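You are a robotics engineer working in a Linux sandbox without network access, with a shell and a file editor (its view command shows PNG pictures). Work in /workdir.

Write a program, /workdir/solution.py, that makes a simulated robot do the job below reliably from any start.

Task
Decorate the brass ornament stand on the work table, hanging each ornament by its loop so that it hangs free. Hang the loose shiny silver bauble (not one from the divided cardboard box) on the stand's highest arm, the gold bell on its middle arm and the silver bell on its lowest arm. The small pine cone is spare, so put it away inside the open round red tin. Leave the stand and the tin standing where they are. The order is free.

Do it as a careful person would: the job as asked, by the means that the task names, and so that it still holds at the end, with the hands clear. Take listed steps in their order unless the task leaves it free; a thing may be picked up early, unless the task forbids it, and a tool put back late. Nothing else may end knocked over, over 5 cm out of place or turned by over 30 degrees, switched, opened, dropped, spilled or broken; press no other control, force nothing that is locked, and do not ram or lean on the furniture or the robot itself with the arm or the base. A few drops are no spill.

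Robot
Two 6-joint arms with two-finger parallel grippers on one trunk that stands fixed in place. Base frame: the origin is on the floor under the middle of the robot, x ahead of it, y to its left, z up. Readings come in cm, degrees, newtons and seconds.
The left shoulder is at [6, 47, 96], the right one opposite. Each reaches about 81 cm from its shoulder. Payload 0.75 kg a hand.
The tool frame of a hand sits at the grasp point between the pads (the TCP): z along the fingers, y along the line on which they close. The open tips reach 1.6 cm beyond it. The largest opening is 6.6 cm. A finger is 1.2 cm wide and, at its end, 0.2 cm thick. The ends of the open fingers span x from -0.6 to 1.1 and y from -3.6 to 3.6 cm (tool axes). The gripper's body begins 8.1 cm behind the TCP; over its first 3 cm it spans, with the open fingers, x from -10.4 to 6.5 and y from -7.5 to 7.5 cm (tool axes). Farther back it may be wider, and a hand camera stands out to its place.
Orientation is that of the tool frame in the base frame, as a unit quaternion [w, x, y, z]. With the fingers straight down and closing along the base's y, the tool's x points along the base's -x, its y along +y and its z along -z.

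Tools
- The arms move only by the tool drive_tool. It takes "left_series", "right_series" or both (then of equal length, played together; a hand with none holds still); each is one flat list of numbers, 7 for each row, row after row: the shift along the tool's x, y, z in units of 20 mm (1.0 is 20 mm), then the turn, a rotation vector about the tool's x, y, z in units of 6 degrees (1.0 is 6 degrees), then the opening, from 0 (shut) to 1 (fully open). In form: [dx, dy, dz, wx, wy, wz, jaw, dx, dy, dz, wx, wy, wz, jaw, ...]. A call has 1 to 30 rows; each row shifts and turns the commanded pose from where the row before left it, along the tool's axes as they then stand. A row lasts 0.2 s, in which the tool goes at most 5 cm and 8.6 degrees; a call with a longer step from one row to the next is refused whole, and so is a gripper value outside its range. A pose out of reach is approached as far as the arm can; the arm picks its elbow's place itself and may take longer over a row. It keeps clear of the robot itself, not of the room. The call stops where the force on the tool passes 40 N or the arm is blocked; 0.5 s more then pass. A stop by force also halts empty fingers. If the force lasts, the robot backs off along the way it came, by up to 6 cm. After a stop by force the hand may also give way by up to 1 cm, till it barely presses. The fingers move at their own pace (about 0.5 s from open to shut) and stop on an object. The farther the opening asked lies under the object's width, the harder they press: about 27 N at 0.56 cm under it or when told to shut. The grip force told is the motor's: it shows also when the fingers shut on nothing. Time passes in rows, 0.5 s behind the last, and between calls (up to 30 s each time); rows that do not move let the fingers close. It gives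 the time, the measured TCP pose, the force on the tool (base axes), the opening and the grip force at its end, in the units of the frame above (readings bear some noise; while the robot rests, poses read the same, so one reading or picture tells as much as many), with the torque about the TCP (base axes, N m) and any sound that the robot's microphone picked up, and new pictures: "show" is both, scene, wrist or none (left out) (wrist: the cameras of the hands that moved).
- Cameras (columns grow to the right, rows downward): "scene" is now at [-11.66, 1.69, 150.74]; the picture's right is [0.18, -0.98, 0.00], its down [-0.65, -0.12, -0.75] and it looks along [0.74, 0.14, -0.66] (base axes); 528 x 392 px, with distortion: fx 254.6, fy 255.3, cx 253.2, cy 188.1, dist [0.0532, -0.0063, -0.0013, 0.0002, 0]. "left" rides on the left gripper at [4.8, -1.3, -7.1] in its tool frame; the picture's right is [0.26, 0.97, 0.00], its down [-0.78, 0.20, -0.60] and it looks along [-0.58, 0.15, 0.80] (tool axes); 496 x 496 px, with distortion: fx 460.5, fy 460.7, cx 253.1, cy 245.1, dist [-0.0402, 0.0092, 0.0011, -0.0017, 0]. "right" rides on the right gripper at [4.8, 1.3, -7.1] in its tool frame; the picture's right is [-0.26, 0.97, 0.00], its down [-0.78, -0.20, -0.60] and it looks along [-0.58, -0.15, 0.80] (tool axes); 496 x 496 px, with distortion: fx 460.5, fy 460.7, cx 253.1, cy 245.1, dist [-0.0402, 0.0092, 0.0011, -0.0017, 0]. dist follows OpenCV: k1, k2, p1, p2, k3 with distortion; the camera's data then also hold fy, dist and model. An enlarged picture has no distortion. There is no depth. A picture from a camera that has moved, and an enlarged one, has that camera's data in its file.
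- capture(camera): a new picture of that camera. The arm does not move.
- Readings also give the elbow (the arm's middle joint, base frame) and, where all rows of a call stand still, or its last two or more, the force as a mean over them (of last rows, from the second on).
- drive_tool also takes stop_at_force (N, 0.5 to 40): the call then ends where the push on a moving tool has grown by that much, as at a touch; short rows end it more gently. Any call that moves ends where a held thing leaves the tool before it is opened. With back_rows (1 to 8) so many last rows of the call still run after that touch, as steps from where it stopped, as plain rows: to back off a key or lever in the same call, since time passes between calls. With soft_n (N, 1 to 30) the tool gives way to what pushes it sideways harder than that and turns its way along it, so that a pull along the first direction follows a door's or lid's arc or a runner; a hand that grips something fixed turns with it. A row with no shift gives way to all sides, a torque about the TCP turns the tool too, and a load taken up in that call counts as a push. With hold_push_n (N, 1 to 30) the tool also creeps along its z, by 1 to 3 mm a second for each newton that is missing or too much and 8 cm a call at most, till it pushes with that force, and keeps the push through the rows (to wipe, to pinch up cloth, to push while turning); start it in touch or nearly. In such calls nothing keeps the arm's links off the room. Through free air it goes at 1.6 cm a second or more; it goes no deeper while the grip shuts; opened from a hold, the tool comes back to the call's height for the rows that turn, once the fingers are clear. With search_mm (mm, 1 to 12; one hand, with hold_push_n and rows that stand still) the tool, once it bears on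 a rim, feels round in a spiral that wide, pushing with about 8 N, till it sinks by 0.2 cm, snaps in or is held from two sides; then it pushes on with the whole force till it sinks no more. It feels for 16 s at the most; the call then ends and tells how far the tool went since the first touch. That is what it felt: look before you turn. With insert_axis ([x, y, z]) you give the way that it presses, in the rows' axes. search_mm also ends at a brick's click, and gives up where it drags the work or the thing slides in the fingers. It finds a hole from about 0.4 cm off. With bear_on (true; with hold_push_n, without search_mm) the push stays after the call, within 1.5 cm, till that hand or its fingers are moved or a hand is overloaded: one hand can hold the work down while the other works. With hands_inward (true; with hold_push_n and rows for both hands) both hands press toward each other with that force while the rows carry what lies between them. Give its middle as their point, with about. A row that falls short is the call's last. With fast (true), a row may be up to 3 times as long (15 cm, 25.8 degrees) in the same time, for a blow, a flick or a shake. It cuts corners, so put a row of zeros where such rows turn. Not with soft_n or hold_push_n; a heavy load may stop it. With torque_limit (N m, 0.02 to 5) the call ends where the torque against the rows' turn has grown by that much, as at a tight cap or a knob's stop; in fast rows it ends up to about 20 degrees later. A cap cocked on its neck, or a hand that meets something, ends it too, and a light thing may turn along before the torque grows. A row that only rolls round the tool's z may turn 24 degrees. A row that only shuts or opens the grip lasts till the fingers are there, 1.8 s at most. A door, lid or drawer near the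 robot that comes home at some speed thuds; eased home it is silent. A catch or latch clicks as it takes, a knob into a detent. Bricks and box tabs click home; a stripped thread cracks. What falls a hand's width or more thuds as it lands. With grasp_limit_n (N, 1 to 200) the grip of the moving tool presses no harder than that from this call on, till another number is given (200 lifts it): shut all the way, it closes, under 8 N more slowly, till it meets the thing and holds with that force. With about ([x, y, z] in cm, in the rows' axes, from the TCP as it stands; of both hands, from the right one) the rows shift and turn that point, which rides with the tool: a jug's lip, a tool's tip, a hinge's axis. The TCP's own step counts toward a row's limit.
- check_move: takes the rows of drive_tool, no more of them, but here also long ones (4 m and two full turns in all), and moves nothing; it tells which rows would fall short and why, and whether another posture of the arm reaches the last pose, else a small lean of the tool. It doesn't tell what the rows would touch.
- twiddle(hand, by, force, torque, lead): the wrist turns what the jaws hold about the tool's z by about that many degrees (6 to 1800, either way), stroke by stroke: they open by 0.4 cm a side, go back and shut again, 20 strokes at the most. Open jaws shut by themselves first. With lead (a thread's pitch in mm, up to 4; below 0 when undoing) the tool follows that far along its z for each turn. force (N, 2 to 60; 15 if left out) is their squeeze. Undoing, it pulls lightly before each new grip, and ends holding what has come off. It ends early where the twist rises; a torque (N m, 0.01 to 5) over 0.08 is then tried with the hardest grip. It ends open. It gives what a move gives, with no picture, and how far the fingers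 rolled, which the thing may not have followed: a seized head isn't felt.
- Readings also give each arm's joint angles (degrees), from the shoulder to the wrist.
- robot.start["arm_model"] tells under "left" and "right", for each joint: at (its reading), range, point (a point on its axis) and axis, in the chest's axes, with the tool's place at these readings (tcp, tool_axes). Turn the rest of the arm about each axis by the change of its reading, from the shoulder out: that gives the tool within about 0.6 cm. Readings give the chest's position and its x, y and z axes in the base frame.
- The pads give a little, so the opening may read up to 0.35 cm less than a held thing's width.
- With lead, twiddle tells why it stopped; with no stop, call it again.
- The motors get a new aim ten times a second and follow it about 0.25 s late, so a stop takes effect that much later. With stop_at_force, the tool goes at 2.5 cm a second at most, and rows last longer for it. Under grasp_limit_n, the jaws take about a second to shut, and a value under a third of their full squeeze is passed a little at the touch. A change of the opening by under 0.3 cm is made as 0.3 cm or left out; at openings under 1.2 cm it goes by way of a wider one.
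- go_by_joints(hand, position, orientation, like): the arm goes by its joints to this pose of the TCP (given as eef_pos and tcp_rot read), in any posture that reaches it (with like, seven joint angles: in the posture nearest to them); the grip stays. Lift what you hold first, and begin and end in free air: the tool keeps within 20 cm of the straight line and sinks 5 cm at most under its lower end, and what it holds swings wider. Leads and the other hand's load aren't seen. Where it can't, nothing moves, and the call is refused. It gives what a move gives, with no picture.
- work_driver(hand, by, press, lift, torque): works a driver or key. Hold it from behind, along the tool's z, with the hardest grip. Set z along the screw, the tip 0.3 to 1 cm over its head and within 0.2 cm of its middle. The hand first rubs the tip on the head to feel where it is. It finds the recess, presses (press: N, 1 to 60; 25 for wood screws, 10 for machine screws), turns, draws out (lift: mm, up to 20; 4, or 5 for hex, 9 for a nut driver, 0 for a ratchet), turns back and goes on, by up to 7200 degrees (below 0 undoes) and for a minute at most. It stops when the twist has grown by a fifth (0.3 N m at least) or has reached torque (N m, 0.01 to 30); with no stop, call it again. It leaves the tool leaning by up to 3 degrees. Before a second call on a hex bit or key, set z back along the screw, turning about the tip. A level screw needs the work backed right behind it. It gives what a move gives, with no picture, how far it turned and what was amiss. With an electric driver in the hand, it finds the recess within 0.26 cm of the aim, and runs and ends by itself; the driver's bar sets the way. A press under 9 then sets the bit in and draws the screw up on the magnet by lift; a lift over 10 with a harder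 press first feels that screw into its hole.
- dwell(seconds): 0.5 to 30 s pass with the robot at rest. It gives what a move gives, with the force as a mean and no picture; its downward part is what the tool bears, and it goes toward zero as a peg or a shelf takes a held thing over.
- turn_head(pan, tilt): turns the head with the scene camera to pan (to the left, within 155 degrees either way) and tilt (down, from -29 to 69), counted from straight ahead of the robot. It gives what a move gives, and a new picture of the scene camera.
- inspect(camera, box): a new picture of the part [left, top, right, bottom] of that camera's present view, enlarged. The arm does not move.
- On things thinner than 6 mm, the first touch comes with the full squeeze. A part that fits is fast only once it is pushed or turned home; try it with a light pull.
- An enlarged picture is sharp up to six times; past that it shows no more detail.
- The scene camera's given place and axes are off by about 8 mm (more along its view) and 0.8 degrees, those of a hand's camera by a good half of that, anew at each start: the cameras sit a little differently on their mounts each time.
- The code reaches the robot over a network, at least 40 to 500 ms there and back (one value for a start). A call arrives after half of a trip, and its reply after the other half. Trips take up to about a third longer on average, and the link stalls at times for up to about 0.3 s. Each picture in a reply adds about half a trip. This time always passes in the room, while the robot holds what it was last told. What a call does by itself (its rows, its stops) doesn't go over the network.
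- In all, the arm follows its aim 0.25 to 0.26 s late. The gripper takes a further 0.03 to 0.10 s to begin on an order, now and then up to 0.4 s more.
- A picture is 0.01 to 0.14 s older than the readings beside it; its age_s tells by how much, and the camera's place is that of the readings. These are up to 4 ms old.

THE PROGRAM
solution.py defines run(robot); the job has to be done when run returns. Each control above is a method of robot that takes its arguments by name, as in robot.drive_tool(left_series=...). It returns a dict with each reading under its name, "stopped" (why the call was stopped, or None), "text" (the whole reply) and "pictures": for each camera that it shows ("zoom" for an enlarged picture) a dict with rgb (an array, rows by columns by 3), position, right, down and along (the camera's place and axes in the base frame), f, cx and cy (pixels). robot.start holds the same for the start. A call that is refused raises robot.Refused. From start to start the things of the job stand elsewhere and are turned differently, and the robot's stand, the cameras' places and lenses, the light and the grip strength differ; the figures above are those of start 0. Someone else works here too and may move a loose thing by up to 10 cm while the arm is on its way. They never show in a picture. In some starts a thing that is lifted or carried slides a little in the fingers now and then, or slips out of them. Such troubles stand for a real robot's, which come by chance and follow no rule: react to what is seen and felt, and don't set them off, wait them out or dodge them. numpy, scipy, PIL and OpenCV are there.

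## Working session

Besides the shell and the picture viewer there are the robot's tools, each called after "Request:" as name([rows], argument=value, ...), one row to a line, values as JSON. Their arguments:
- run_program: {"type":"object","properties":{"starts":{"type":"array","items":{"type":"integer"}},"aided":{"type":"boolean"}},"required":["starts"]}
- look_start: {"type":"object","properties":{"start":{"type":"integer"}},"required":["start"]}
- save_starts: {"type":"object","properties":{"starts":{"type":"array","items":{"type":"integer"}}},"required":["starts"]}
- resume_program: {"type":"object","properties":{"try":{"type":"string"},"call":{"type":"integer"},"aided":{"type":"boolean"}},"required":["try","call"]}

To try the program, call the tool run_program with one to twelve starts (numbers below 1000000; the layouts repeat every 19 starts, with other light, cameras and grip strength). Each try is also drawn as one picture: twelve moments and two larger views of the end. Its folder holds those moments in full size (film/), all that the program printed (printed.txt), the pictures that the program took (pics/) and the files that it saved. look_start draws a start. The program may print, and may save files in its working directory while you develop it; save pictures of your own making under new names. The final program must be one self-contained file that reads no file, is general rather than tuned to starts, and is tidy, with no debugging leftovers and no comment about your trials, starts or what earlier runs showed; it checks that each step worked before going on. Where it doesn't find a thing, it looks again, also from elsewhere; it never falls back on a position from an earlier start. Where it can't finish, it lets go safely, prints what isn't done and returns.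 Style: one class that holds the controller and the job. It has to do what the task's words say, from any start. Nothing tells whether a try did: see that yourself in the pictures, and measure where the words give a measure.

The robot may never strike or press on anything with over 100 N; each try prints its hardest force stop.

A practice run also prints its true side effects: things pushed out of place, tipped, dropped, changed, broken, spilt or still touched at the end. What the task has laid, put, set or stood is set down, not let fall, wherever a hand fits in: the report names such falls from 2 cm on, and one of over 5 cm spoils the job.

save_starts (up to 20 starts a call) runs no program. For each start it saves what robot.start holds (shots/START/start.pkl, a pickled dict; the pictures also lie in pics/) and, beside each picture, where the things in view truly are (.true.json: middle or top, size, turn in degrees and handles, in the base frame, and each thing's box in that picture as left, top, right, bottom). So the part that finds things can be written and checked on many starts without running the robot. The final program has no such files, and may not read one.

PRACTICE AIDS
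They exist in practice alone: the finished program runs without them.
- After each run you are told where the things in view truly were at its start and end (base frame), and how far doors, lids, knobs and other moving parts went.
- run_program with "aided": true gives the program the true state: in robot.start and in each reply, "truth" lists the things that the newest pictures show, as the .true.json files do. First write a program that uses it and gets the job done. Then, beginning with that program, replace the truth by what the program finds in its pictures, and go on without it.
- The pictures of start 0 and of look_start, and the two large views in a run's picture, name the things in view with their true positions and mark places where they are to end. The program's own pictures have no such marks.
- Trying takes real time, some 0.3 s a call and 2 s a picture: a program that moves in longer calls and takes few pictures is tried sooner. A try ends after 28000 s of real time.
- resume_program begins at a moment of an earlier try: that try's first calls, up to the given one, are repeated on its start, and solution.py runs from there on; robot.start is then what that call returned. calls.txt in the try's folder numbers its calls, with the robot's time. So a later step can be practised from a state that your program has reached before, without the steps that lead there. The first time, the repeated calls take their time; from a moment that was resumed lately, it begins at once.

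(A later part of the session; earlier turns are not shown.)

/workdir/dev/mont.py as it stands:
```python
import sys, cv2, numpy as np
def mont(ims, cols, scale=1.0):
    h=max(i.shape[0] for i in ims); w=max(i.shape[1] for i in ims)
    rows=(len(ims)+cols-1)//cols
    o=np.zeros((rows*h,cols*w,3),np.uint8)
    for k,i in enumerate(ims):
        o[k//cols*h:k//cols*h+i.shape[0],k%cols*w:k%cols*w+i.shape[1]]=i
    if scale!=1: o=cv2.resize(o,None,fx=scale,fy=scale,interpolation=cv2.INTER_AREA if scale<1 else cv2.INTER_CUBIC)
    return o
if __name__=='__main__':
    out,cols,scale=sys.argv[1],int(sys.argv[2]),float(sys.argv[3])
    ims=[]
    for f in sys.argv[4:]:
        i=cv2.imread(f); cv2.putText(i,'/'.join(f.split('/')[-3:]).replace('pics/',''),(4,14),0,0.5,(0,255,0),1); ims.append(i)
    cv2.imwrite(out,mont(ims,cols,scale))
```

```bash
cd /workdir; cat dev/common.py; cat dev/t5.py; cat dev/t7.py
```

```text
import sys,pickle,time; sys.path.insert(0,'dev')
exec(open('dev/head.py').read()+open('dev/vis.py').read())
from kin1 import quat,rz,ry
from mont import mont
np.set_printoptions(linewidth=200,suppress=True,precision=2)
def stand_shape(g=None):
    g=dict(dict(z=33.0,rb=10.,rt=10.8,zt=0.8,ra=.25,rp=.55,R=7.5,h=.8,zc=1.8,rc=1.6,zp=3.0,zf=37.,rf=1.,z0=36.1,slope=0,top=38.5,d1=7,d2=13,a1=65,a2=65),**(g or {}))
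    rods=[(UP*(g['zp']+.3),UP*(g['z0']-.2),g['rp'],1.0)]
    for a,dz in((0,0),(-g['a1'],g['d1']),(g['a2'],g['d2'])):
        d=np.array([np.cos(np.radians(a)),np.sin(np.radians(a)),0]); z=(g['z']-dz)*UP
        rods+=[(z+d*.9+UP*g['slope']*-.9,z+d*(g['rb']-.1),g['ra'],.5),(z+d*g['rb'],z+d*g['rt']+UP*g['zt'],g['ra'],.3)]
    return make_shape([(0,0),(g['R'],0),(g['R'],g['h']),(g['rc'],g['zc']),(g['rp'],g['zp']),(0,g['zp']+.01),(0,g['z0']-.01),(g['rp'],g['z0']),(g['rf'],g['zf']),(0,g['top'])],creases=(2,),rods=rods,pitch=0.5)
def overlay(v,shape,pose,sc=1):
    im=cv2.resize(np.clip(v.rgb,0,255).astype(np.uint8)[...,::-1],None,fx=sc,fy=sc,interpolation=cv2.INTER_CUBIC).copy()
    _,u,n,w=drawn(v,shape,pose)
    for s in(-1,1):
        for x in (u+s*n*w[:,None]+.5)*sc-.5: cv2.circle(im,tuple(np.round(x*8).astype(int)),4,(255,255,0),-1,shift=3)
    return im
def register(view,shape,pose,pivot,sig=(1.5,np.radians(5)),mid=20):
    m=pose[0]+UP*mid; dist=np.linalg.norm(m-view.eye)
    c=patch(view,m,28,5.0); cand=[]
    for roll in np.radians(np.arange(-9,9.1,1.5)):
        for d in(-1.5,0,1.5):
            r=turn(c.axes[:,2]*roll); p=(m+r@(pose[0]-m)+d*c.axes[:,2],r@pose[1])
            for sc,sh in slide(c,shape,p,int(c.f*np.radians(9))):
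                r2=turn(np.cross(c.axes[:,2],ray(c,c.centre+sh))); cand.append((sc,(c.eye+r2@(p[0]-c.eye),r2@p[1])))
    cand.sort(key=lambda x:-x[0]); f=patch(view,m,28,10.)
    prior=(pose,pivot,[sig[0]]*3+[sig[1]]*3)
    res=[fit([f],shape,p,prior) for sc,p in cand[:3]]
    b=max(res,key=lambda r:r.score); b.view=f; return b
def contrast(v,shape,pose):
    P,u,n,w=drawn(v,shape,pose); ok=sample(v.clear,u)>0
    return edge_profiles(v,u[ok],n[ok],w[ok],np.zeros(1)).mean()
def optimise(make,g,steps,data,prior_sig,rounds=3):
    for it in range(rounds):
        for k,st in steps.items():
            if k in list(steps)[::4]:
                S=make(g)
                for d in data: d[1]=fit([d[0]],S,d[1],(d[1],d[1][0],prior_sig),(2,1.5,1.2)).pose
            vals=g[k]+st*np.arange(-4,5)/(1+it*.7); sc=[np.mean([contrast(v,make(dict(g,**{k:x})),p) for v,p in data]) for x in vals]
            g[k]=float(vals[np.argmax(sc)])
        print(round(max(sc),4),{k:round(v,2) for k,v in g.items()},flush=True)
    return g
exec(open('dev/common.py').read())
def finger_shape(g,w=3.3):
    rods=[]
    for s in(-1,1):
        m=np.array([1,s,1.]); y=w+g['dy']
        a=np.array([-g['hw'],y,1.6]); b=np.array([g['hw'],y,1.6]); c=np.array([g['hw'],y+g['th'],1.6])
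        rods+=[(a*m,b*m,0,.06),(a*m,(a+3.5*np.array([-g['k1'],g['k0'],-1]))*m,0,.15),(c*m,(c+2*np.array([g['k2'],g['k3'],-1]))*m,0,.08)]
    return make_shape([(0,0),(0,.01)],rods=rods)
def find(v,S,p,R):
    c=patch(v,p+R[:,2]*.3,6.0,18); cand=[]
    for d in np.arange(-1.5,1.6,.25):
        q=p+c.axes[:,2]*d
        for sc,sh in slide(c,S,(q,R),28): cand.append((sc,q+c.axes[:,:2]@sh/c.f*((q+R[:,2]*1.3-c.eye)@c.axes[:,2])))
    cand.sort(key=lambda x:-x[0]); f=patch(v,p+R[:,2]*.3,6.0,30)
    r=max([fit([f],S,(q,R),((p,R),v.eye,[.6]*3+[.005]*3)) for _,q in cand[:3]],key=lambda r:r.score); r.view=f; return r
g=dict(hw=.6,dy=0,th=.2,k0=0,k1=.36,k2=.36,k3=.3)
pics=[]
for s in range(19):
    l=pickle.load(open(f'shots/{s}/start.pkl','rb'))
    for h in('left','right'): pics.append((s,h,l))
for s in(8,5,10,13):
    for l in pickle.load(open(f'runs/006_start{s}/log.pkl','rb')):
        if l['tag'][:3]=='jaw' and l[l['tag'][4:]+'_gripper_width']>3: pics.append((s,l['tag'][4:],l))
for it in range(3):
    res=[]
    for s,h,l in pics:
        p=np.array(l[h+'_eef_pos']); R=quat(l[h+'_tcp_rot']); w=l[h+'_gripper_width']/2
        r=find(make_view(l['pictures'][h]),finger_shape(g,w),p,R); r.w=w; r.off=(r.pose[0]-p)@R; res.append(r)
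    good=[r for r in res if r.share>.4]
    for k,st in dict(k1=.015,k2=.03,k3=.02,th=.02,hw=.015,k0=.01).items():
        vals=g[k]+st*np.arange(-6,7)/(1+it); g[k]=float(vals[np.argmax([np.mean([contrast(r.view,finger_shape(dict(g,**{k:x}),r.w),r.pose) for r in good[::2]]) for x in vals])])
    print({k:round(v,3) for k,v in g.items()},len(good),np.round(sorted(r.share for r in res)[:8],2),np.mean([r.share for r in res]))
O=np.array([r.off for r in res[:38]]); print('left',O[::2].mean(0),O[::2].std(0),'right',O[1::2].mean(0),O[1::2].std(0))
for (s,h,l),r in zip(pics,res):
    if s in(8,5,10): print(s,h,r.w,r.off,round(r.share,2))
cv2.imwrite('v/a.png',mont([overlay(r.view,finger_shape(g,r.w),r.pose,1.1) for r in sorted(res,key=lambda r:r.share)[:8]],4))
exec(open('dev/common.py').read())
def bell(g):
    global LOOP_RADIUS; LOOP_RADIUS=g['R']
    return make_shape([(0,0),(2.8,0),(g['r1'],g['z1']),(g['r2'],g['z2']),(g['r3'],g['z3']),(g['r4'],g['z4']),(0,g['z5'])],creases=(5,),loop=g['zc'],pitch=.25)
def ball(g):
    global LOOP_RADIUS; LOOP_RADIUS=g['R']
    return make_shape([(0,2.9),(g['r'],2.9),(g['r'],g['z']),(0,g['z'])],creases=(2,),loop=g['zc'],ball=3.0,pitch=.25)
def tin(g): return make_shape([(0,0),(g['r0'],0),(5.2,5.5),(0,5.5)],creases=(2,),pitch=.4)
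def locate(v,S,pose,mid,rad=9):
    m=pose[0]+pose[1][:,2]*mid; c=patch(v,m,rad+4,9.); cand=[]
    for roll in np.radians([-6,0,6]):
      for d in np.arange(-2.4,2.5,.8):
        r=turn(c.axes[:,2]*roll); p=(m+r@(pose[0]-m)+d*c.axes[:,2],r@pose[1])
        for sc,sh in slide(c,S,p,36):
            r2=turn(np.cross(c.axes[:,2],ray(c,c.centre+sh))); cand.append((sc,(c.eye+r2@(p[0]-c.eye),r2@p[1])))
    cand.sort(key=lambda x:-x[0]); f=patch(v,m,rad+2,18.)
    b=max([fit([f],S,p,(pose,m,[2]*3+[.1]*3),(7,5,4,3,2,1.5,1.2)) for _,p in cand[:4]],key=lambda r:r.score); b.view=f; return b
D={}
for s in(8,5,10,13):
    for l in pickle.load(open(f'runs/006_start{s}/log.pkl','rb')):
        n,_,h=l['tag'].rpartition(' ')
        if n in('gold bell ornament','silver bell ornament','shiny silver bauble','round tin','pine cone ornament') and l.get('pictures'):
            o={o['name']:o for o in l['truth']}[n]; R=rz(np.radians(o['yaw']))@turn([np.radians(o['tilt']),0,0]); c=np.array(o['centre'])
            D.setdefault(n.split()[-2 if 'bell' in n or 'cone' in n else -1],[]).append((make_view(l['pictures'][h]),(c-R[:,2]*(2.3 if 'bauble' in n else o['size'][2]/2),R)))
ims=[]
for k,mk,g,st,mid in(('bell',bell,dict(r1=2.1,z1=1.2,r2=1.85,z2=2.6,r3=1.6,z3=4.1,r4=1.1,z4=5.1,z5=5.5,zc=7.3,R=1.8),dict(R=.02,zc=.04,r4=.03,z4=.05,r1=.04,z1=.08,r2=.03,z2=.15,r3=.03,z3=.08),4.6),
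                 ('bauble',ball,dict(r=.5,z=3.8,zc=5.7,R=1.8),dict(R=.02,zc=.04,r=.03,z=.04),2),('tin',tin,dict(r0=5.2),dict(r0=.04),2.7)):
    for it in range(2):
        res=[locate(v,mk(g),p,mid) for v,p in D[k]]; print(k,np.round([r.share for r in res],2),np.round([r.loop_share for r in res],2))
        data=[[r.view,r.pose] for r in res if r.share>.4]
        g=optimise(mk,g,st,data,[2]*3+[.1]*3,2)
    ims+=[overlay(d[0],mk(g),d[1]) for d in data[:: max(1,len(data)//5)][:(6 if k=='bell' else 2)]]
ims+=[overlay(patch(v,p[0]+UP*5,7,28),bell(dict(r1=2.1,z1=1.2,r2=1.85,z2=2.6,r3=1.6,z3=4.1,r4=1.1,z4=5.1,z5=5.5,zc=7.3,R=1.8)),(p[0]+100,p[1])) for v,p in D['cone'][1:4:2]]
cv2.imwrite('v/a.png',mont(ims,4))
```

```bash
cd /workdir; cat dev/kin1.py; cat dev/mock.py; cat dev/dog.py; cat dev/mont.py
```

```text
import numpy as np, cv2, pickle
from types import SimpleNamespace as NS
from scipy.spatial.transform import Rotation as Rot
UP=np.array([0,0,1.])
def unit(v): v=np.asarray(v,float); return v/np.linalg.norm(v,axis=-1,keepdims=True)
def rotvec(v): return Rot.from_rotvec(v).as_matrix()
def logrot(R): return Rot.from_matrix(R).as_rotvec()
def quat(q): return Rot.from_quat([q[1],q[2],q[3],q[0]]).as_matrix()
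def ry(a): return rotvec(np.multiply.outer(a,[0,1.,0]))
def rz(a): return rotvec(np.multiply.outer(a,UP))
def tool_rot(heading,pitch,roll=0):
    h,p,r=np.radians([heading,pitch,roll]); return rz(h)@ry(np.pi/2+p)@rz(r)
SG={'left':-1,'right':1}; SH={'left':np.array([6,47,96.]),'right':np.array([6,-47,96.])}
UPPER=np.array([5.95,0,30.]); LIM=np.radians([[-175,175],[-104,70],[2,178],[-175,175],[-105,126],[-175,175]])
def fk(h,q,full=False):
    q=np.asarray(q,float); s=SG[h]
    R1=rz(s*q[...,0])@ry(q[...,1]); e=SH[h]+R1@UPPER; R2=R1@ry(q[...,2]); w=e+30*R2[...,2]
    R=R2@rz(s*q[...,3])@ry(q[...,4])@rz(s*q[...,5]); p=w+20*R[...,2]
    return (p,R,e,w) if full else (p,R)
def ik(h,p,R):
    s=SG[h]; w=p-20*R[...,2]-SH[h]; d=np.linalg.norm(w,axis=-1); L1=np.linalg.norm(UPPER); de=np.arctan2(UPPER[0],UPPER[2])
    with np.errstate(invalid='ignore'):
        a=np.arctan2(w[...,1],w[...,0]); q1=np.arccos(w[...,2]/d)-np.arccos((L1**2+d*d-900)/(2*L1*d))-de
        q2=np.arccos((d*d-L1**2-900)/(60*L1))+de
    M=np.swapaxes(rz(a)@ry(np.nan_to_num(q1+q2)),-1,-2)@R
    return np.stack([s*a,q1,q2,s*np.arctan2(M[...,1,2],M[...,0,2]),np.arccos(np.clip(M[...,2,2],-1,1)),s*np.arctan2(M[...,2,1],-M[...,2,0])],-1)
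def okq(q,m=6):
    m=np.radians(m); return np.all((q>LIM[:,0]+m)&(q<LIM[:,1]-m),-1)&(q[...,2]>np.radians(28))&(q[...,4]>np.radians(15))
class Bot:
    def __init__(s,robot):
        s.r=robot; s.last=robot.start; s.cmd={h:s.pose(h) for h in SG}; s.jaw={h:1.0 for h in SG}; s.log=[]
        s.keep('start',robot.start); s.mount={}
        for h in SG:
            p,R=s.pose(h); c=robot.start['pictures'][h]
            s.mount[h]=(R.T@(c['position']-p),R.T@np.array([c['right'],c['down'],c['along']]).T)
    def keep(s,tag,r):
        d={k:v for k,v in r.items() if k not in('text',)}; d['tag']=tag; d['cmd']=dict(s.cmd); s.log.append(d)
    def save(s): pickle.dump(s.log,open('log.pkl','wb'))
    def pose(s,h): return np.array(s.last[h+'_eef_pos']),quat(s.last[h+'_tcp_rot'])
    def q(s,h): return np.radians(np.array(s.last[h+'_joint angles'])[[0,1,3,4,5,6]])
    def rows(s,h,poses,show=None,tag='move',**kw):
        for k in range(0,len(poses),30):
            ser=[]; p0,R0=s.cmd[h]
            for p,R in poses[k:k+30]:
                ser+=list(R0.T@(p-p0)/2)+list(np.degrees(logrot(R0.T@R))/6)+[s.jaw[h]]; p0,R0=p,R
            a={h+'_series':[float(x) for x in ser]}
            if show and k+30>=len(poses): a['show']=show
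            r=s.r.drive_tool(**a,**kw); s.last=r; s.cmd[h]=(p0,R0); s.keep(tag+' '+h,r)
            if r['stopped']: print('STOP',r['stopped'])
        return r
    def joint(s,h,q,hold=1,**kw):
        q0=ik(h,*s.cmd[h]); t=np.linspace(0,1,200); p,R=fk(h,q0+np.outer(t,q-q0))
        c=np.r_[0,np.cumsum(np.maximum(np.linalg.norm(np.diff(p,axis=0),axis=1)/4,np.degrees(np.linalg.norm(logrot(R[1:]@R[:-1].transpose(0,2,1)),axis=1))/7.5)+np.abs(q-q0).max()/199/3)]
        n=max(1,int(np.ceil(c[-1]))); t=np.interp(np.arange(1,n+1)/n*c[-1],c,t) if c[-1]>0 else np.ones(1)
        p,R=fk(h,q0+np.outer(np.r_[t,[1]*hold],q-q0)); return s.rows(h,list(zip(p,R)),**kw)
    def go(s,h,p,R,**kw):
        q=ik(h,np.array(p,float),R)
        if not okq(q): print('skip',h,np.round(p),np.degrees(q).round()); return None
        return s.joint(h,q,**kw)
    def zoom(s,cam,u,w):
        H,W=(392,528) if cam=='scene' else (496,496)
        r=s.r.inspect(camera=cam,box=[max(0,int(u[0]-w)),max(0,int(u[1]-w*H/W)),min(W,int(u[0]+w)),min(H,int(u[1]+w*H/W))]); s.keep('zoom '+cam,r); return r['pictures']['zoom']
    def look_pose(s,h,eye,target,roll=0):
        d=unit(np.array(target,float)-eye); cp,cR=s.mount[h]; a=cR[:,2]
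        y=unit(np.cross(UP,d)); yt=unit(np.array([0,1,0])-a*a[1])
        R=rotvec(d*np.radians(roll))@np.column_stack([d,y,np.cross(d,y)])@np.column_stack([a,yt,np.cross(a,yt)]).T
        return np.array(eye)-R@cp,R
def proj(p,P):
    d=np.array(P)-p['position']; z=d@p['along']
    return np.stack([p['cx']+p['f']*(d@p['right'])/z,p['cy']+p['f']*(d@p['down'])/z],-1)
import sys,pickle,json,time,numpy as np
from scipy.spatial.transform import Rotation as Rot
sys.path.insert(0,'/workdir/dev')
import kin1
class Mock:
    class Refused(Exception): pass
    def __init__(s,n):
        s.start=pickle.load(open(f'/workdir/shots/{n}/start.pkl','rb')); s.start['truth']=json.load(open(f'/workdir/shots/{n}/pics/000_scene.true.json'))['things']
        s.p={h:(np.array(s.start[h+'_eef_pos']),kin1.quat(s.start[h+'_tcp_rot'])) for h in('left','right')}; s.n=0; s.t=0; s.pics=0
    def reply(s):
        r=dict(s.start); r['pictures']=dict(r['pictures'],zoom=r['pictures']['scene']); s.n+=1
        for h,(p,R) in s.p.items():
            r[h+'_eef_pos']=list(p); x=Rot.from_matrix(R).as_quat(); r[h+'_tcp_rot']=[x[3],*x[:3]]
            q=np.degrees(kin1.ik(h,p,R)); r[h+'_joint angles']=[q[0],q[1],0,*q[2:]]
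        return r
    def drive_tool(s,**k):
        s.pics+=bool(k.get('show'))
        for h in s.p:
            if h+'_series' in k:
                a=np.array(k[h+'_series']).reshape(-1,7); assert 1<=len(a)<=30; p,R=s.p[h]; s.t+=len(a)*.2+.7
                for r in a:
                    assert np.linalg.norm(r[:3])<=2.5 and np.linalg.norm(r[3:6])*6<=8.6,r
                    p=p+R@r[:3]*2; R=R@kin1.rotvec(np.radians(r[3:6]*6))
                s.p[h]=(p,R)
        return s.reply()
    def inspect(s,**k): s.pics+=1; return s.reply()
    def __getattr__(s,n): return lambda **k: s.reply()
if __name__=='__main__':
    import runpy,os
    g=runpy.run_path('/workdir/solution.py'); os.chdir('/tmp')
    for n in sys.argv[1:]:
        m=Mock(int(n)); t=time.time(); g['run'](m); print('mock',n,'calls',m.n,'pics',m.pics,'sim s',round(m.t),'cpu',round(time.time()-t,1))


import threading as _th, os as _os, sys as _sys
_run = run
def run(robot):
    def bite():
        print('WATCHDOG', flush=True); _os._exit(3)
    t = _th.Timer(WATCH, bite); t.daemon = True; t.start()
    try:
        _run(robot)
    finally:
        t.cancel()
import sys, cv2, numpy as np
def mont(ims, cols, scale=1.0):
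    h=max(i.shape[0] for i in ims); w=max(i.shape[1] for i in ims)
    rows=(len(ims)+cols-1)//cols
    o=np.zeros((rows*h,cols*w,3),np.uint8)
    for k,i in enumerate(ims):
        o[k//cols*h:k//cols*h+i.shape[0],k%cols*w:k%cols*w+i.shape[1]]=i
    if scale!=1: o=cv2.resize(o,None,fx=scale,fy=scale,interpolation=cv2.INTER_AREA if scale<1 else cv2.INTER_CUBIC)
    return o
if __name__=='__main__':
    out,cols,scale=sys.argv[1],int(sys.argv[2]),float(sys.argv[3])
    ims=[]
    for f in sys.argv[4:]:
        i=cv2.imread(f); cv2.putText(i,'/'.join(f.split('/')[-3:]).replace('pics/',''),(4,14),0,0.5,(0,255,0),1); ims.append(i)
    cv2.imwrite(out,mont(ims,cols,scale))
```

View /workdir/start0/pics/000_scene.png

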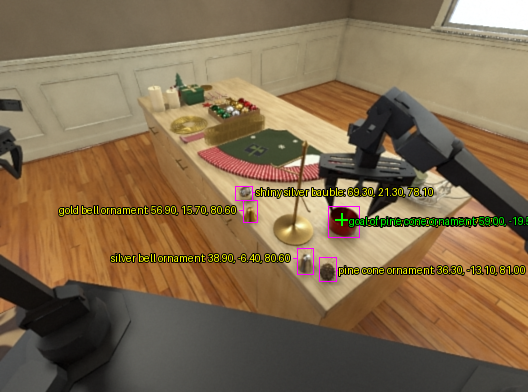

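```bash
cd /workdir; cat dev/exp3.py; cat dev/t6.py; cat dev/t8.py; ls runs/006_start8 runs/006_start8/pics | head -40; python3 -c "
import json
for t in json.load(open('shots/0/pics/000_scene.true.json'))['things']: print(t)"; ls v
```

```text
def run(robot):
    b=Bot(robot); rng=np.random.default_rng(3)
    T={o['name']:o for o in robot.start['truth']}
    P=np.array(T['top arm of the stand']['top'])-7*np.array([-.707,.707,0])
    def pol(a,r,z,P=P): return np.array([P[0]+r*np.cos(np.radians(a)),P[1]+r*np.sin(np.radians(a)),z])
    park={h:np.radians([-25,-25,85,0,95,0]) for h in SG}
    for h in SG: b.joint(h,park[h])
    sc=robot.start['pictures']['scene']
    b.zoom('scene',proj(sc,pol(0,0,92))+[0,0],110); b.zoom('scene',proj(sc,pol(0,0,104)),44);b.zoom('scene',proj(sc,pol(0,0,80)),44)
    for h in SG:
        b.go(h,pol(135 if h=='left' else 225,45,118),tool_rot(-30*-SG[h],70))
        n=0
        for attempt in range(1500):
            if n>=14: break
            a=rng.uniform(95,175) if h=='left' else rng.uniform(190,275)
            eye=pol(a,rng.uniform(34,46),rng.uniform(92,128))
            p,R=b.look_pose(h,eye,pol(0,0,rng.uniform(93,99)),rng.uniform(-70,70) if n%2 else 0)
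            q=ik(h,p,R)
            if not okq(q) or p[0]<32: continue
            q0=ik(h,*b.cmd[h]); pp,RR,e,w=fk(h,q0+np.outer(np.linspace(0,1,20),q-q0),True)
            if np.linalg.norm(pp[:,:2]-P[:2],axis=1).min()<22 or pp[:,2].min()<90 or pp[-1,0]<30: continue
            b.joint(h,q,show='wrist',tag='stand'); n+=1
            if n%5==1: b.zoom('scene',proj(sc,p-8*R[:,2]),60)
            if n%5==2:
                b.go(h,p+rng.normal(size=3)*1.5,R,show='wrist',tag='stand')
        b.go(h,pol(135 if h=='left' else 225,40,108),tool_rot(-30*-SG[h],70))
        for j in (0.6,0.3,0.0,1.0):
            b.jaw[h]=j; b.rows(h,[b.cmd[h]]*3,show='wrist',tag='jaw')
        objs=(('gold bell ornament',135),('shiny silver bauble',135)) if h=='left' else (('silver bell ornament',215),('pine cone ornament',235),('round tin',260))
        for nme,a in objs:
            c=np.array(T[nme]['centre'])
            for r,z in ((24,95),(22,85)) if h=='left' else ((16,98),(16,90)):
                if b.go(h,*b.look_pose(h,pol(a,r,z,c),c),show='wrist',tag=nme): b.zoom(h,(250,245),130)
            b.go(h,*b.look_pose(h,pol(a,20,105,c),c))
        b.go(h,pol(135 if h=='left' else 225,45,118),tool_rot(-30*-SG[h],70))
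        b.joint(h,park[h])
    b.save()
exec(open('dev/t5.py').read().split("for it in range(3)")[0])
from scipy.optimize import least_squares
pics=[p for p in pics if p[2].get('tag') or p[0] in(0,1,2,3,4,6,7,9,11,12,14,15,16,17,18)]
# free lines: for each finger 3 lines, each through two points
def lines(x,w):
    o=[]
    for s in(-1,1):
        hw1,hw2,th,k0,k1,k2,k3,dz=x[:8] if s<0 else x[8:16]
        m=np.array([1,s,1.]); a=np.array([-hw1,w,1.6]); b=np.array([hw2,w,1.6+dz]); c=np.array([hw2,w+th,1.6+dz])
        o+=[(a*m,b*m,0,.06),(a*m,(a+3.5*np.array([-k1,k0,-1]))*m,0,.15),(c*m,(c+2*np.array([k2,k3,-1]))*m,0,.08)]
    return o
SYM=len(sys.argv)>1
def mir(L,h): return L if h=='left' or SYM else [(a*[1,-1,1],b*[1,-1,1],r,g) for a,b,r,g in L]
x=np.array([.6,.6,.25,0,.2,.2,.35,0]*2)
keys=sorted({(s,h) for s,h,l in pics})
for it in range(3):
    obs=[];res=[]
    for s,h,l in pics:
        p=np.array(l[h+'_eef_pos']); R=quat(l[h+'_tcp_rot']); w=l[h+'_gripper_width']/2
        L=mir(lines(x,w),h); r=find(make_view(l['pictures'][h]),make_shape([(0,0),(0,.01)],rods=L),p,R); res.append(r); r.L=L; v=r.view
        for i,ln in enumerate(L):
            P,u,n,wd=drawn(v,make_shape([(0,0),(0,.01)],rods=[ln]),r.pose); ok=sample(v.clear,u)>0; offs=np.arange(-8,8.1,.25)/(1+it*.6)
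            if ok.sum()<3: continue
            e=edge_profiles(v,u[ok],n[ok],wd[ok],offs); U=u[ok]+n[ok]*offs[e.argmax(1)][:,None]; U=U[e.max(1)>.7][::2]
            if len(U): obs.append((keys.index((s,h)),h,w,i,ray(v,U)@R,(v.eye-p)@R))
    def f(y):
        r=[]
        for k,h,w,i,d,eye in obs:
            a,b=mir(lines(y,w),h)[i][:2]; o=y[16+6*k:22+6*k]; nrm=unit(np.cross(a+o[:3]-eye,b+o[:3]-eye)); nrm=nrm+np.cross(o[3:],nrm); r.append(d@nrm*460)
        return np.r_[np.concatenate(r),(y[16:].reshape(-1,6)/([.4]*3+[.008]*3)).ravel(),(y[:16]-np.array([.6,.6,.25,0,.2,.2,.35,0]*2))/.1]
    from scipy.sparse import lil_matrix
    y=np.r_[x,np.zeros(6*len(keys))]
    for (s,h,l),r in zip(pics,res): k=keys.index((s,h)); y[16+6*k:19+6*k]=(r.pose[0]-l[h+'_eef_pos'])@quat(l[h+'_tcp_rot'])
    M=lil_matrix((len(f(y)),len(y))); n=0
    for k,h,w,i,d,eye in obs: M[n:n+len(d),:16]=1; M[n:n+len(d),16+6*k:22+6*k]=1; n+=len(d)
    for j in range(len(y)-16): M[n+j,16+j]=1
    for j in range(16): M[n+len(y)-16+j,j]=1
    o=least_squares(f,y,loss='soft_l1',jac_sparsity=M,x_scale='jac',max_nfev=25); x=o.x[:16]
    print(x[:8].round(3),x[8:].round(3),np.median(np.abs(o.fun[:n])).round(2),np.mean([r.share for r in res]).round(2),np.min([r.share for r in res]).round(2),o.x[16:].reshape(-1,6).mean(0),o.x[16:].reshape(-1,6).std(0)*[1,1,1,57,57,57],flush=True)
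cv2.imwrite('v/a.png',mont([overlay(r.view,make_shape([(0,0),(0,.01)],rods=r.L),r.pose,1.1) for r in sorted(res,key=lambda r:r.share)[:8]],4))
import sys; sys.path.insert(0,'dev')
from kin1 import *
np.set_printoptions(linewidth=200,suppress=True,precision=3)
def levers(h,q):
    p,R,e,w=fk(h,q,True); s=SG[h]; W=rz(s*q[0]); R2=W@ry(q[1]+q[2]); R3=R2@rz(s*q[3])
    tq=lambda v,a: np.cross(v,-UP)@a
    z=R[:,2]; x=R[:,0]; u=unit(e-SH[h]); f=R2[:,2]
    return [[],[tq(u,W[:,1]),tq(f,W[:,1]),tq(z,W[:,1])],[tq(f,W[:,1]),tq(z,W[:,1])],[tq(z,f*s),tq(x,f*s)],[tq(z,R3[:,1]),tq(x,R3[:,1])],[tq(x,z*s)]]
D={}
for s in(8,5,10,13):
    L=pickle.load(open(f'runs/006_start{s}/log.pkl','rb'))
    for h in SG:
        prev=None
        for l in L:
            if h+'_joint angles' not in l: continue
            q=np.radians(np.array(l[h+'_joint angles'])[[0,1,3,4,5,6]]); c=ik(h,*l['cmd'][h])
            if prev is not None and l['tag'].endswith(h): D.setdefault((s,h),[]).append((np.degrees(q-c),np.degrees(q-prev),levers(h,q)))
            prev=q
for j in range(6):
    X=[];Y=[];S=[];K=[]
    for k,d in D.items():
        for e,dq,lv in d:
            if abs(dq[j])>1.5 and np.abs(e).max()<5: X.append(lv[j]+[1]); Y.append(e[j]); S.append(np.sign(dq[j])); K.append(k)
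    X,Y,S=map(np.array,(X,Y,S))
    for sg in(1,-1):
        m=S==sg; c=np.linalg.lstsq(X[m],Y[m],rcond=None)[0]; r=Y[m]-X[m]@c; Km=[k for k,b in zip(K,m) if b]
        print(j,sg,m.sum(),c,'res %.2f'%r.std(),'by start',np.array([np.mean([x for x,k2 in zip(r,Km) if k2==k]) for k in D]).round(2),'within %.2f'%np.mean([np.std([x for x,k2 in zip(r,Km) if k2==k]) for k in D]))
runs/006_start8:
calls.txt
film
film.png
log.pkl
pics
printed.txt
solution.py

runs/006_start8/pics:
000_left.json
000_left.png
000_right.json
000_right.png
000_scene.json
000_scene.png
003_zoom.json
003_zoom.png
004_zoom.json
004_zoom.png
005_zoom.json
005_zoom.png
008_left.json
008_left.png
009_zoom.json
009_zoom.png
010_left.json
010_left.png
012_left.json
012_left.png
013_left.json
013_left.png
014_left.json
014_left.png
016_left.json
016_left.png
017_left.json
017_left.png
019_zoom.json
019_zoom.png
{'name': 'shiny silver bauble', 'centre': [69.3, 21.3, 78.1], 'size': [6.0, 6.0, 10.6], 'yaw': 135.0, 'tilt': 113, 'foot_top_z': [73.3, 82.9], 'box': [235, 186, 252, 200]}
{'name': 'top arm of the stand', 'top': [48.8, 3.5, 109.2], 'size': [0.6, 6.0], 'yaw': -135.0}
{'name': 'gold bell ornament', 'centre': [56.9, 15.7, 80.6], 'size': [5.6, 5.3, 9.2], 'yaw': 132.0, 'tilt': 0, 'foot_top_z': [76.0, 85.2], 'box': [243, 200, 257, 222]}
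{'name': 'middle arm of the stand', 'top': [56.1, 5.2, 102.2], 'size': [0.6, 6.0], 'yaw': 160.0}
{'name': 'silver bell ornament', 'centre': [38.9, -6.4, 80.6], 'size': [5.6, 5.3, 9.2], 'yaw': 135.0, 'tilt': 0, 'foot_top_z': [76.0, 85.2], 'box': [297, 248, 313, 274]}
{'name': 'low arm of the stand', 'top': [47.2, -3.8, 96.2], 'size': [0.6, 6.0], 'yaw': -70.0}
{'name': 'pine cone ornament', 'centre': [36.3, -13.1, 81.0], 'size': [4.9, 4.7, 10.0], 'yaw': -46.0, 'tilt': 0, 'foot_top_z': [76.0, 86.0], 'box': [319, 257, 336, 281]}
{'name': 'round tin', 'centre': [59.0, -19.5, 78.7], 'size': [10.4, 10.4, 5.5], 'yaw': -41.0, 'tilt': 0, 'foot_top_z': [76.0, 81.5], 'box': [328, 206, 359, 237]}
a.png
b.png
reg.pkl
```

```bash
cd /workdir; ls runs/006_start8/pics/*.png | xargs -n1 basename | tr '\n' ' '; python3 dev/mont.py v/a.png 3 0.9 runs/006_start8/pics/003_zoom.png runs/006_start10/pics/003_zoom.png runs/006_start13/pics/003_zoom.png runs/006_start8/pics/008_left.png runs/006_start8/pics/012_left.png runs/006_start8/pics/014_left.png; python3 - <<'E'
import json
for s in range(19):
    T={t['name']:t for t in json.load(open(f'shots/{s}/pics/000_scene.true.json'))['things']}
    def c(n,k='centre'):
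        t=T.get(n); return '-' if t is None else '(%5.1f %5.1f y%4d)'%(t[k][0],t[k][1],t['yaw'])
    print(s,'top',c('top arm of the stand','top'),'baub',c('shiny silver bauble'),'gold',c('gold bell ornament'),'silv',c('silver bell ornament'),'cone',c('pine cone ornament'),'tin',c('round tin'))
E
```

```text
000_left.png 000_right.png 000_scene.png 003_zoom.png 004_zoom.png 005_zoom.png 008_left.png 009_zoom.png 010_left.png 012_left.png 013_left.png 014_left.png 016_left.png 017_left.png 019_zoom.png 020_left.png 021_left.png 023_left.png 024_left.png 026_left.png 027_left.png 028_zoom.png 029_left.png 031_left.png 032_left.png 034_left.png 036_left.png 037_left.png 039_left.png 040_left.png 041_left.png 043_zoom.png 044_left.png 045_zoom.png 047_left.png 049_zoom.png 050_left.png 051_zoom.png 057_right.png 058_zoom.png 059_right.png 061_right.png 062_right.png 063_right.png 065_right.png 066_right.png 068_zoom.png 069_right.png 070_right.png 071_right.png 073_right.png 074_right.png 075_right.png 077_zoom.png 078_right.png 079_right.png 080_right.png 081_right.png 084_right.png 085_right.png 087_right.png 088_right.png 089_right.png 090_zoom.png 091_right.png 093_zoom.png 095_right.png 096_zoom.png 097_right.png 098_zoom.png 0 top ( 48.8   3.5 y-135) baub ( 69.3  21.3 y 135) gold ( 56.9  15.7 y 132) silv ( 38.9  -6.4 y 135) cone ( 36.3 -13.1 y -46) tin ( 59.0 -19.5 y -41)
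1 top ( 55.9  10.6 y-135) baub ( 76.4  28.3 y 135) gold ( 69.2  18.5 y 126) silv ( 46.0   0.7 y 135) cone ( 48.5  -7.6 y -40) tin ( 68.0 -15.4 y 118)
2 top ( 55.9  10.6 y-135) baub ( 76.4  28.3 y 135) gold ( 65.1  19.8 y 135) silv ( 48.1  -2.0 y -50) cone ( 43.8  -9.9 y 135) tin ( 56.7 -21.8 y 140)
3 top ( 48.8   3.5 y-135) baub ( 69.3  21.3 y 135) gold ( 58.0  12.7 y 135) silv ( 39.2  -8.4 y-116) cone ( 35.9 -17.0 y -51) tin ( 53.3 -24.6 y -95)
4 top ( 52.3   7.1 y-135) baub ( 72.9  24.8 y 135) gold ( 64.7  15.9 y -50) silv ( 44.1  -6.2 y 169) cone ( 40.3 -13.4 y 135) tin ( 51.3 -21.0 y  50)
5 top ( 48.8   3.5 y-135) baub ( 69.3  21.3 y 135) gold ( 58.0  12.7 y 135) silv ( 38.5  -7.2 y  68) cone ( 34.9 -14.4 y-133) tin ( 47.7 -24.0 y  11)
6 top ( 45.3   0.0 y-135) baub ( 65.8  17.7 y 135) gold ( 54.4   9.2 y 135) silv ( 35.4  -9.9 y 135) cone ( 30.5 -19.0 y -37) tin ( 43.1 -26.0 y  -7)
7 top ( 55.9  10.6 y-135) baub ( 76.4  28.3 y 135) gold ( 65.1  19.8 y 135) silv ( 45.8  -1.1 y-170) cone ( 42.0  -9.1 y -30) tin ( 65.1 -22.3 y  35)
8 top ( 55.9  10.6 y-135) baub ( 76.4  28.3 y 135) gold ( 65.1  22.6 y-129) silv ( 46.0   0.7 y 135) cone ( 48.2  -6.9 y-119) tin ( 65.3 -16.8 y  83)
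9 top ( 48.8   3.5 y-135) baub ( 69.3  21.3 y 135) gold ( 58.0  12.7 y 135) silv ( 39.0  -8.6 y  29) cone ( 35.4 -15.0 y -48) tin ( 55.6 -20.6 y  53)
10 top ( 55.9  10.6 y-135) baub ( 76.4  28.3 y 135) gold ( 66.4  20.3 y 126) silv ( 47.3  -3.3 y-123) cone ( 47.9 -14.4 y 142) tin ( 59.4 -23.8 y  70)
11 top ( 55.9  10.6 y-135) baub ( 76.4  28.3 y 135) gold ( 65.8  21.8 y  43) silv ( 46.0   0.7 y 135) cone ( 44.6  -8.1 y  65) tin ( 57.5 -23.0 y-173)
12 top ( 52.3   7.1 y-135) baub ( 72.9  24.8 y 135) gold ( 61.5  16.3 y 135) silv ( 41.9  -3.5 y  27) cone ( 39.2 -12.0 y  54) tin ( 59.8 -26.1 y  26)
13 top ( 45.3   0.0 y-135) baub ( 65.8  17.7 y 135) gold ( 54.4   9.2 y 135) silv ( 35.4  -9.9 y 135) cone ( 34.6 -19.4 y  35) tin ( 51.6 -29.3 y -87)
14 top ( 55.9  10.6 y-135) baub ( 76.4  28.3 y 135) gold ( 67.7  19.9 y-134) silv ( 46.0   0.7 y 135) cone ( 52.0  -7.6 y -83) tin ( 60.0 -19.7 y-138)
15 top ( 52.3   7.1 y-135) baub ( 72.9  24.8 y 135) gold ( 62.2  17.7 y -40) silv ( 42.4  -2.8 y 135) cone ( 38.7 -10.3 y  56) tin ( 51.8 -24.7 y 179)
16 top ( 48.8   3.5 y-135) baub ( 69.3  21.3 y 135) gold ( 58.0  12.7 y 135) silv ( 38.9  -6.4 y 135) cone ( 37.1 -14.6 y 157) tin ( 55.0 -27.4 y -81)
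17 top ( 55.9  10.6 y-135) baub ( 76.4  28.3 y 135) gold ( 66.0  21.5 y 141) silv ( 46.0   0.7 y 135) cone ( 41.6  -8.4 y 123) tin ( 57.2 -17.7 y -33)
18 top ( 55.9  10.6 y-135) baub ( 76.4  28.3 y 135) gold ( 65.1  19.8 y 135) silv ( 46.0   0.7 y 135) cone ( 45.5 -11.8 y  53) tin ( 57.1 -16.7 y 103)[ WARN:0@0.020] global loadsave.cpp:275 findDecoder imread_('runs/006_start13/pics/003_zoom.png'): can't open/read file: check file path/integrity
Traceback (most recent call last):
  File "/workdir/dev/mont.py", line 15, in <module>
    cv2.imwrite(out,mont(ims,cols,scale))
                    ~~~~^^^^^^^^^^^^^^^^
  File "/workdir/dev/mont.py", line 3, in mont
    h=max(i.shape[0] for i in ims); w=max(i.shape[1] for i in ims)
  File "/workdir/dev/mont.py", line 3, in <genexpr>
    h=max(i.shape[0] for i in ims); w=max(i.shape[1] for i in ims)
          ^^^^^^^
AttributeError: 'NoneType' object has no attribute 'shape'
```

View /workdir/v/a.png

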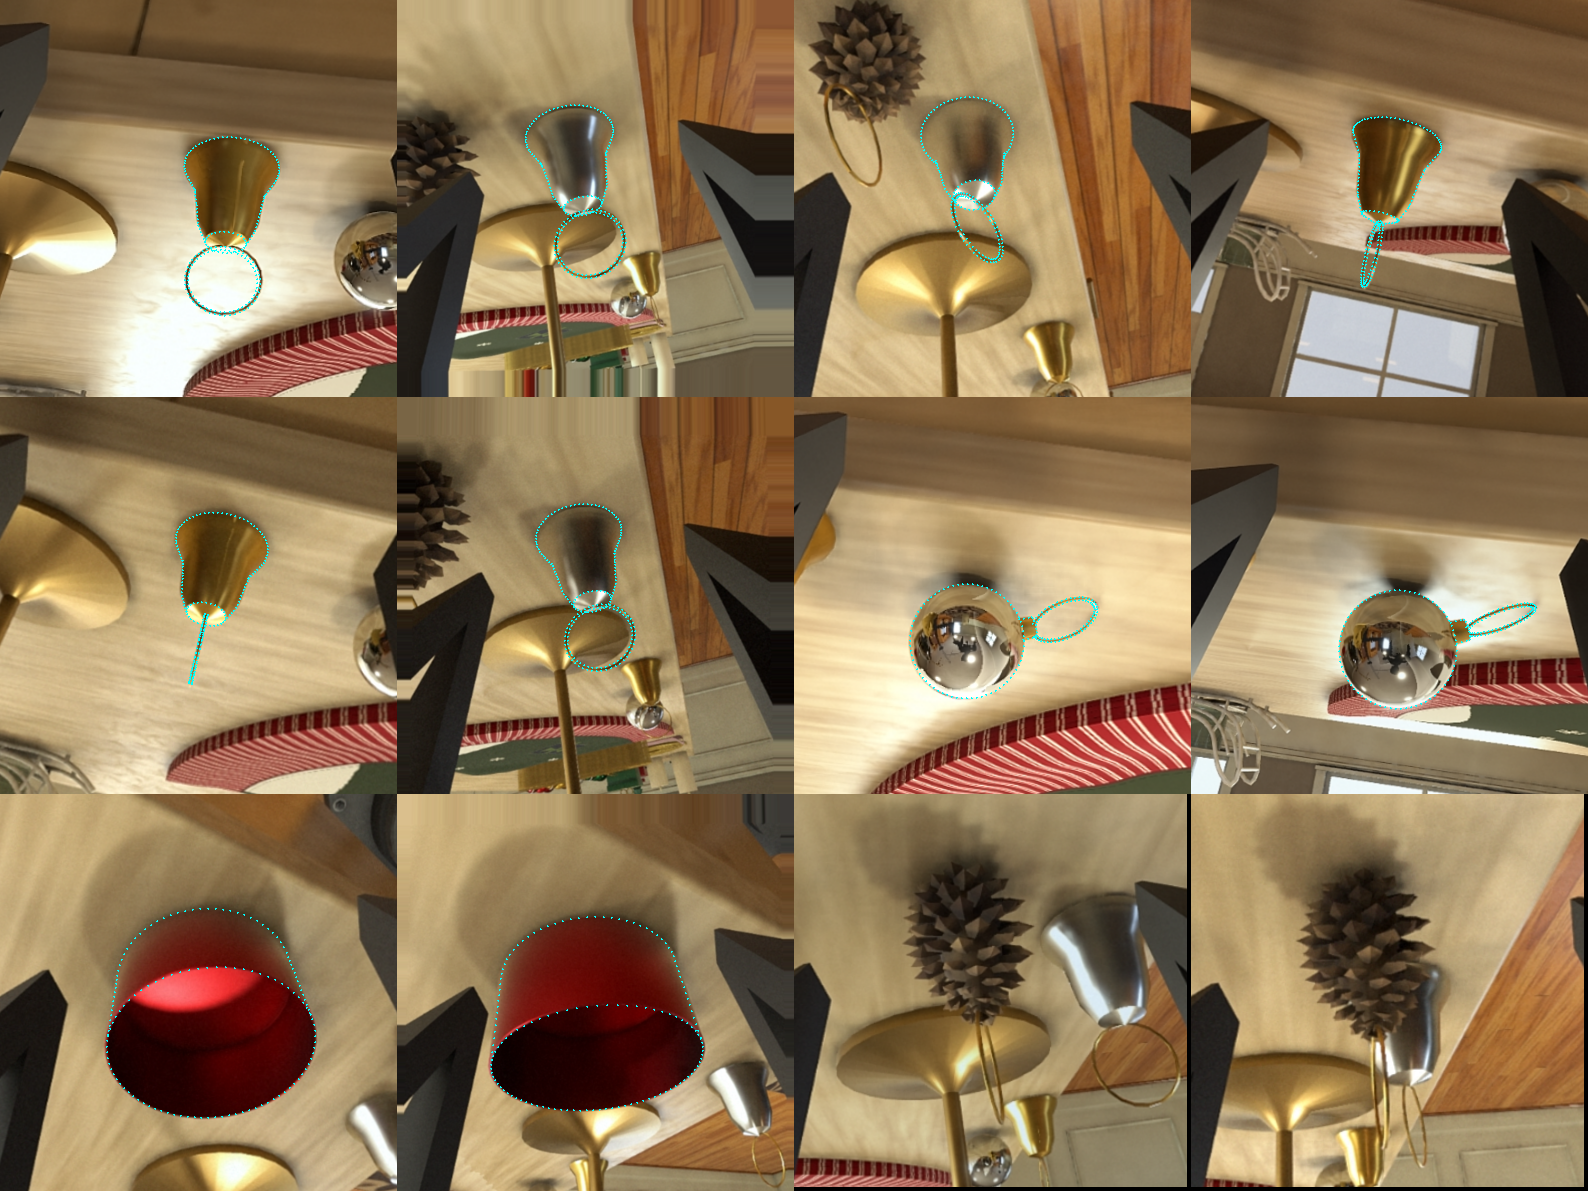

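```bash
cd /workdir; python3 - <<'E'
import pickle,json,numpy as np
np.set_printoptions(linewidth=200,suppress=True,precision=2)
for s in range(0,19,2):
    l=pickle.load(open(f'shots/{s}/start.pkl','rb')); p=l['pictures']['scene']
    print(s,l['chest position'],l['head pan, tilt'],np.round(p['position'],1),round(p['f']),l['left_eef_pos'],l['right_eef_pos'])
print(l.keys()); print({k:(v if k!='rgb' else v.shape) for k,v in p.items()})
L=pickle.load(open('runs/006_start8/log.pkl','rb'))
z=[l for l in L if l['tag']=='zoom scene'][0]['pictures']['zoom']; print({k:(v if k!='rgb' else v.shape) for k,v in z.items()}); print(L[0]['pictures']['scene']['along'])
print(json.load(open('shots/0/pics/000_scene.true.json')).keys())
E
python3 -c "
import cv2; im=cv2.imread('runs/006_start8/film.png'); print(im.shape); h=im.shape[0]; cv2.imwrite('v/a.png',im[int(h*.55):])"
```

```text
0 [0.01, 0.0, 96.01] [10.6, 41.3] [-11.7   1.7 150.7] 255 [24.96, 66.14, 115.27] [26.95, -10.75, 115.84]
2 [0.0, -0.0, 95.98] [8.4, 47.8] [-12.2   1.3 149.7] 280 [29.24, 20.05, 115.85] [27.68, -8.89, 115.81]
4 [0.0, 0.01, 96.01] [-15.7, 53.9] [-13.   -2.1 148.9] 200 [30.25, 18.45, 115.89] [28.14, -7.42, 115.74]
6 [-0.0, 0.0, 95.99] [-8.0, 40.9] [-11.6  -1.3 150.8] 250 [26.43, 11.92, 115.83] [26.74, -11.36, 115.82]
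8 [-0.0, 0.0, 96.0] [3.6, 48.8] [-12.2   0.5 149.6] 236 [22.79, 68.13, 115.08] [30.1, -47.01, 115.79]
10 [-0.01, -0.02, 96.0] [-15.6, 34.7] [-11.4  -2.6 151.8] 217 [23.41, 67.53, 115.16] [30.1, -47.02, 115.83]
12 [0.01, -0.01, 95.99] [-15.9, 51.1] [-12.8  -2.3 149.2] 217 [30.53, 18.05, 115.88] [30.02, -46.98, 115.84]
14 [-0.01, 0.01, 96.0] [0.1, 38.5] [-11.3   0.  151.2] 224 [28.89, 20.54, 115.9] [27.63, -8.9, 115.81]
16 [0.02, -0.01, 96.0] [-16.6, 50.6] [-12.7  -2.4 149.3] 214 [26.41, 12.09, 115.87] [27.73, -8.61, 115.8]
18 [-0.01, -0.01, 96.01] [-13.9, 49.6] [-12.5  -2.  149.5] 238 [29.25, 20.02, 115.94] [30.07, -46.98, 115.8]
dict_keys(['stopped', 'text', 'clock', 'left_eef_pos', 'left_tcp_rot', 'left_wrist_force', 'left_moment', 'left_gripper_width', 'left_grip_force', 'left_joint angles', 'left_elbow', 'right_eef_pos', 'right_tcp_rot', 'right_wrist_force', 'right_moment', 'right_gripper_width', 'right_grip_force', 'right_joint angles', 'right_elbow', 'chest position', 'chest axes', 'head pan, tilt', 'pictures', 'arm_model'])
{'position': array([-12.53,  -2.03, 149.47]), 'right': array([-0.24, -0.97,  0.  ]), 'down': array([-0.74,  0.18, -0.65]), 'along': array([ 0.63, -0.16, -0.76]), 'f': 237.9, 'cx': 253.2, 'cy': 188.1, 'fy': 238.6, 'dist': array([ 0.05, -0.01, -0.  ,  0.  ,  0.  ]), 'model': 'radial', 'age_s': 0.033, 'rgb': (392, 528, 3)}
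{'position': array([-12.22,   0.54, 149.58]), 'right': array([ 0.06, -1.  ,  0.  ]), 'down': array([-0.75, -0.05, -0.66]), 'along': array([ 0.66,  0.04, -0.75]), 'f': 571.9, 'cx': 269.2, 'cy': 301.9, 'age_s': 0.031, 'rgb': (393, 528, 3)}
[ 0.66  0.04 -0.75]
dict_keys(['time_s', 'things'])
(1000, 1280, 3)
```

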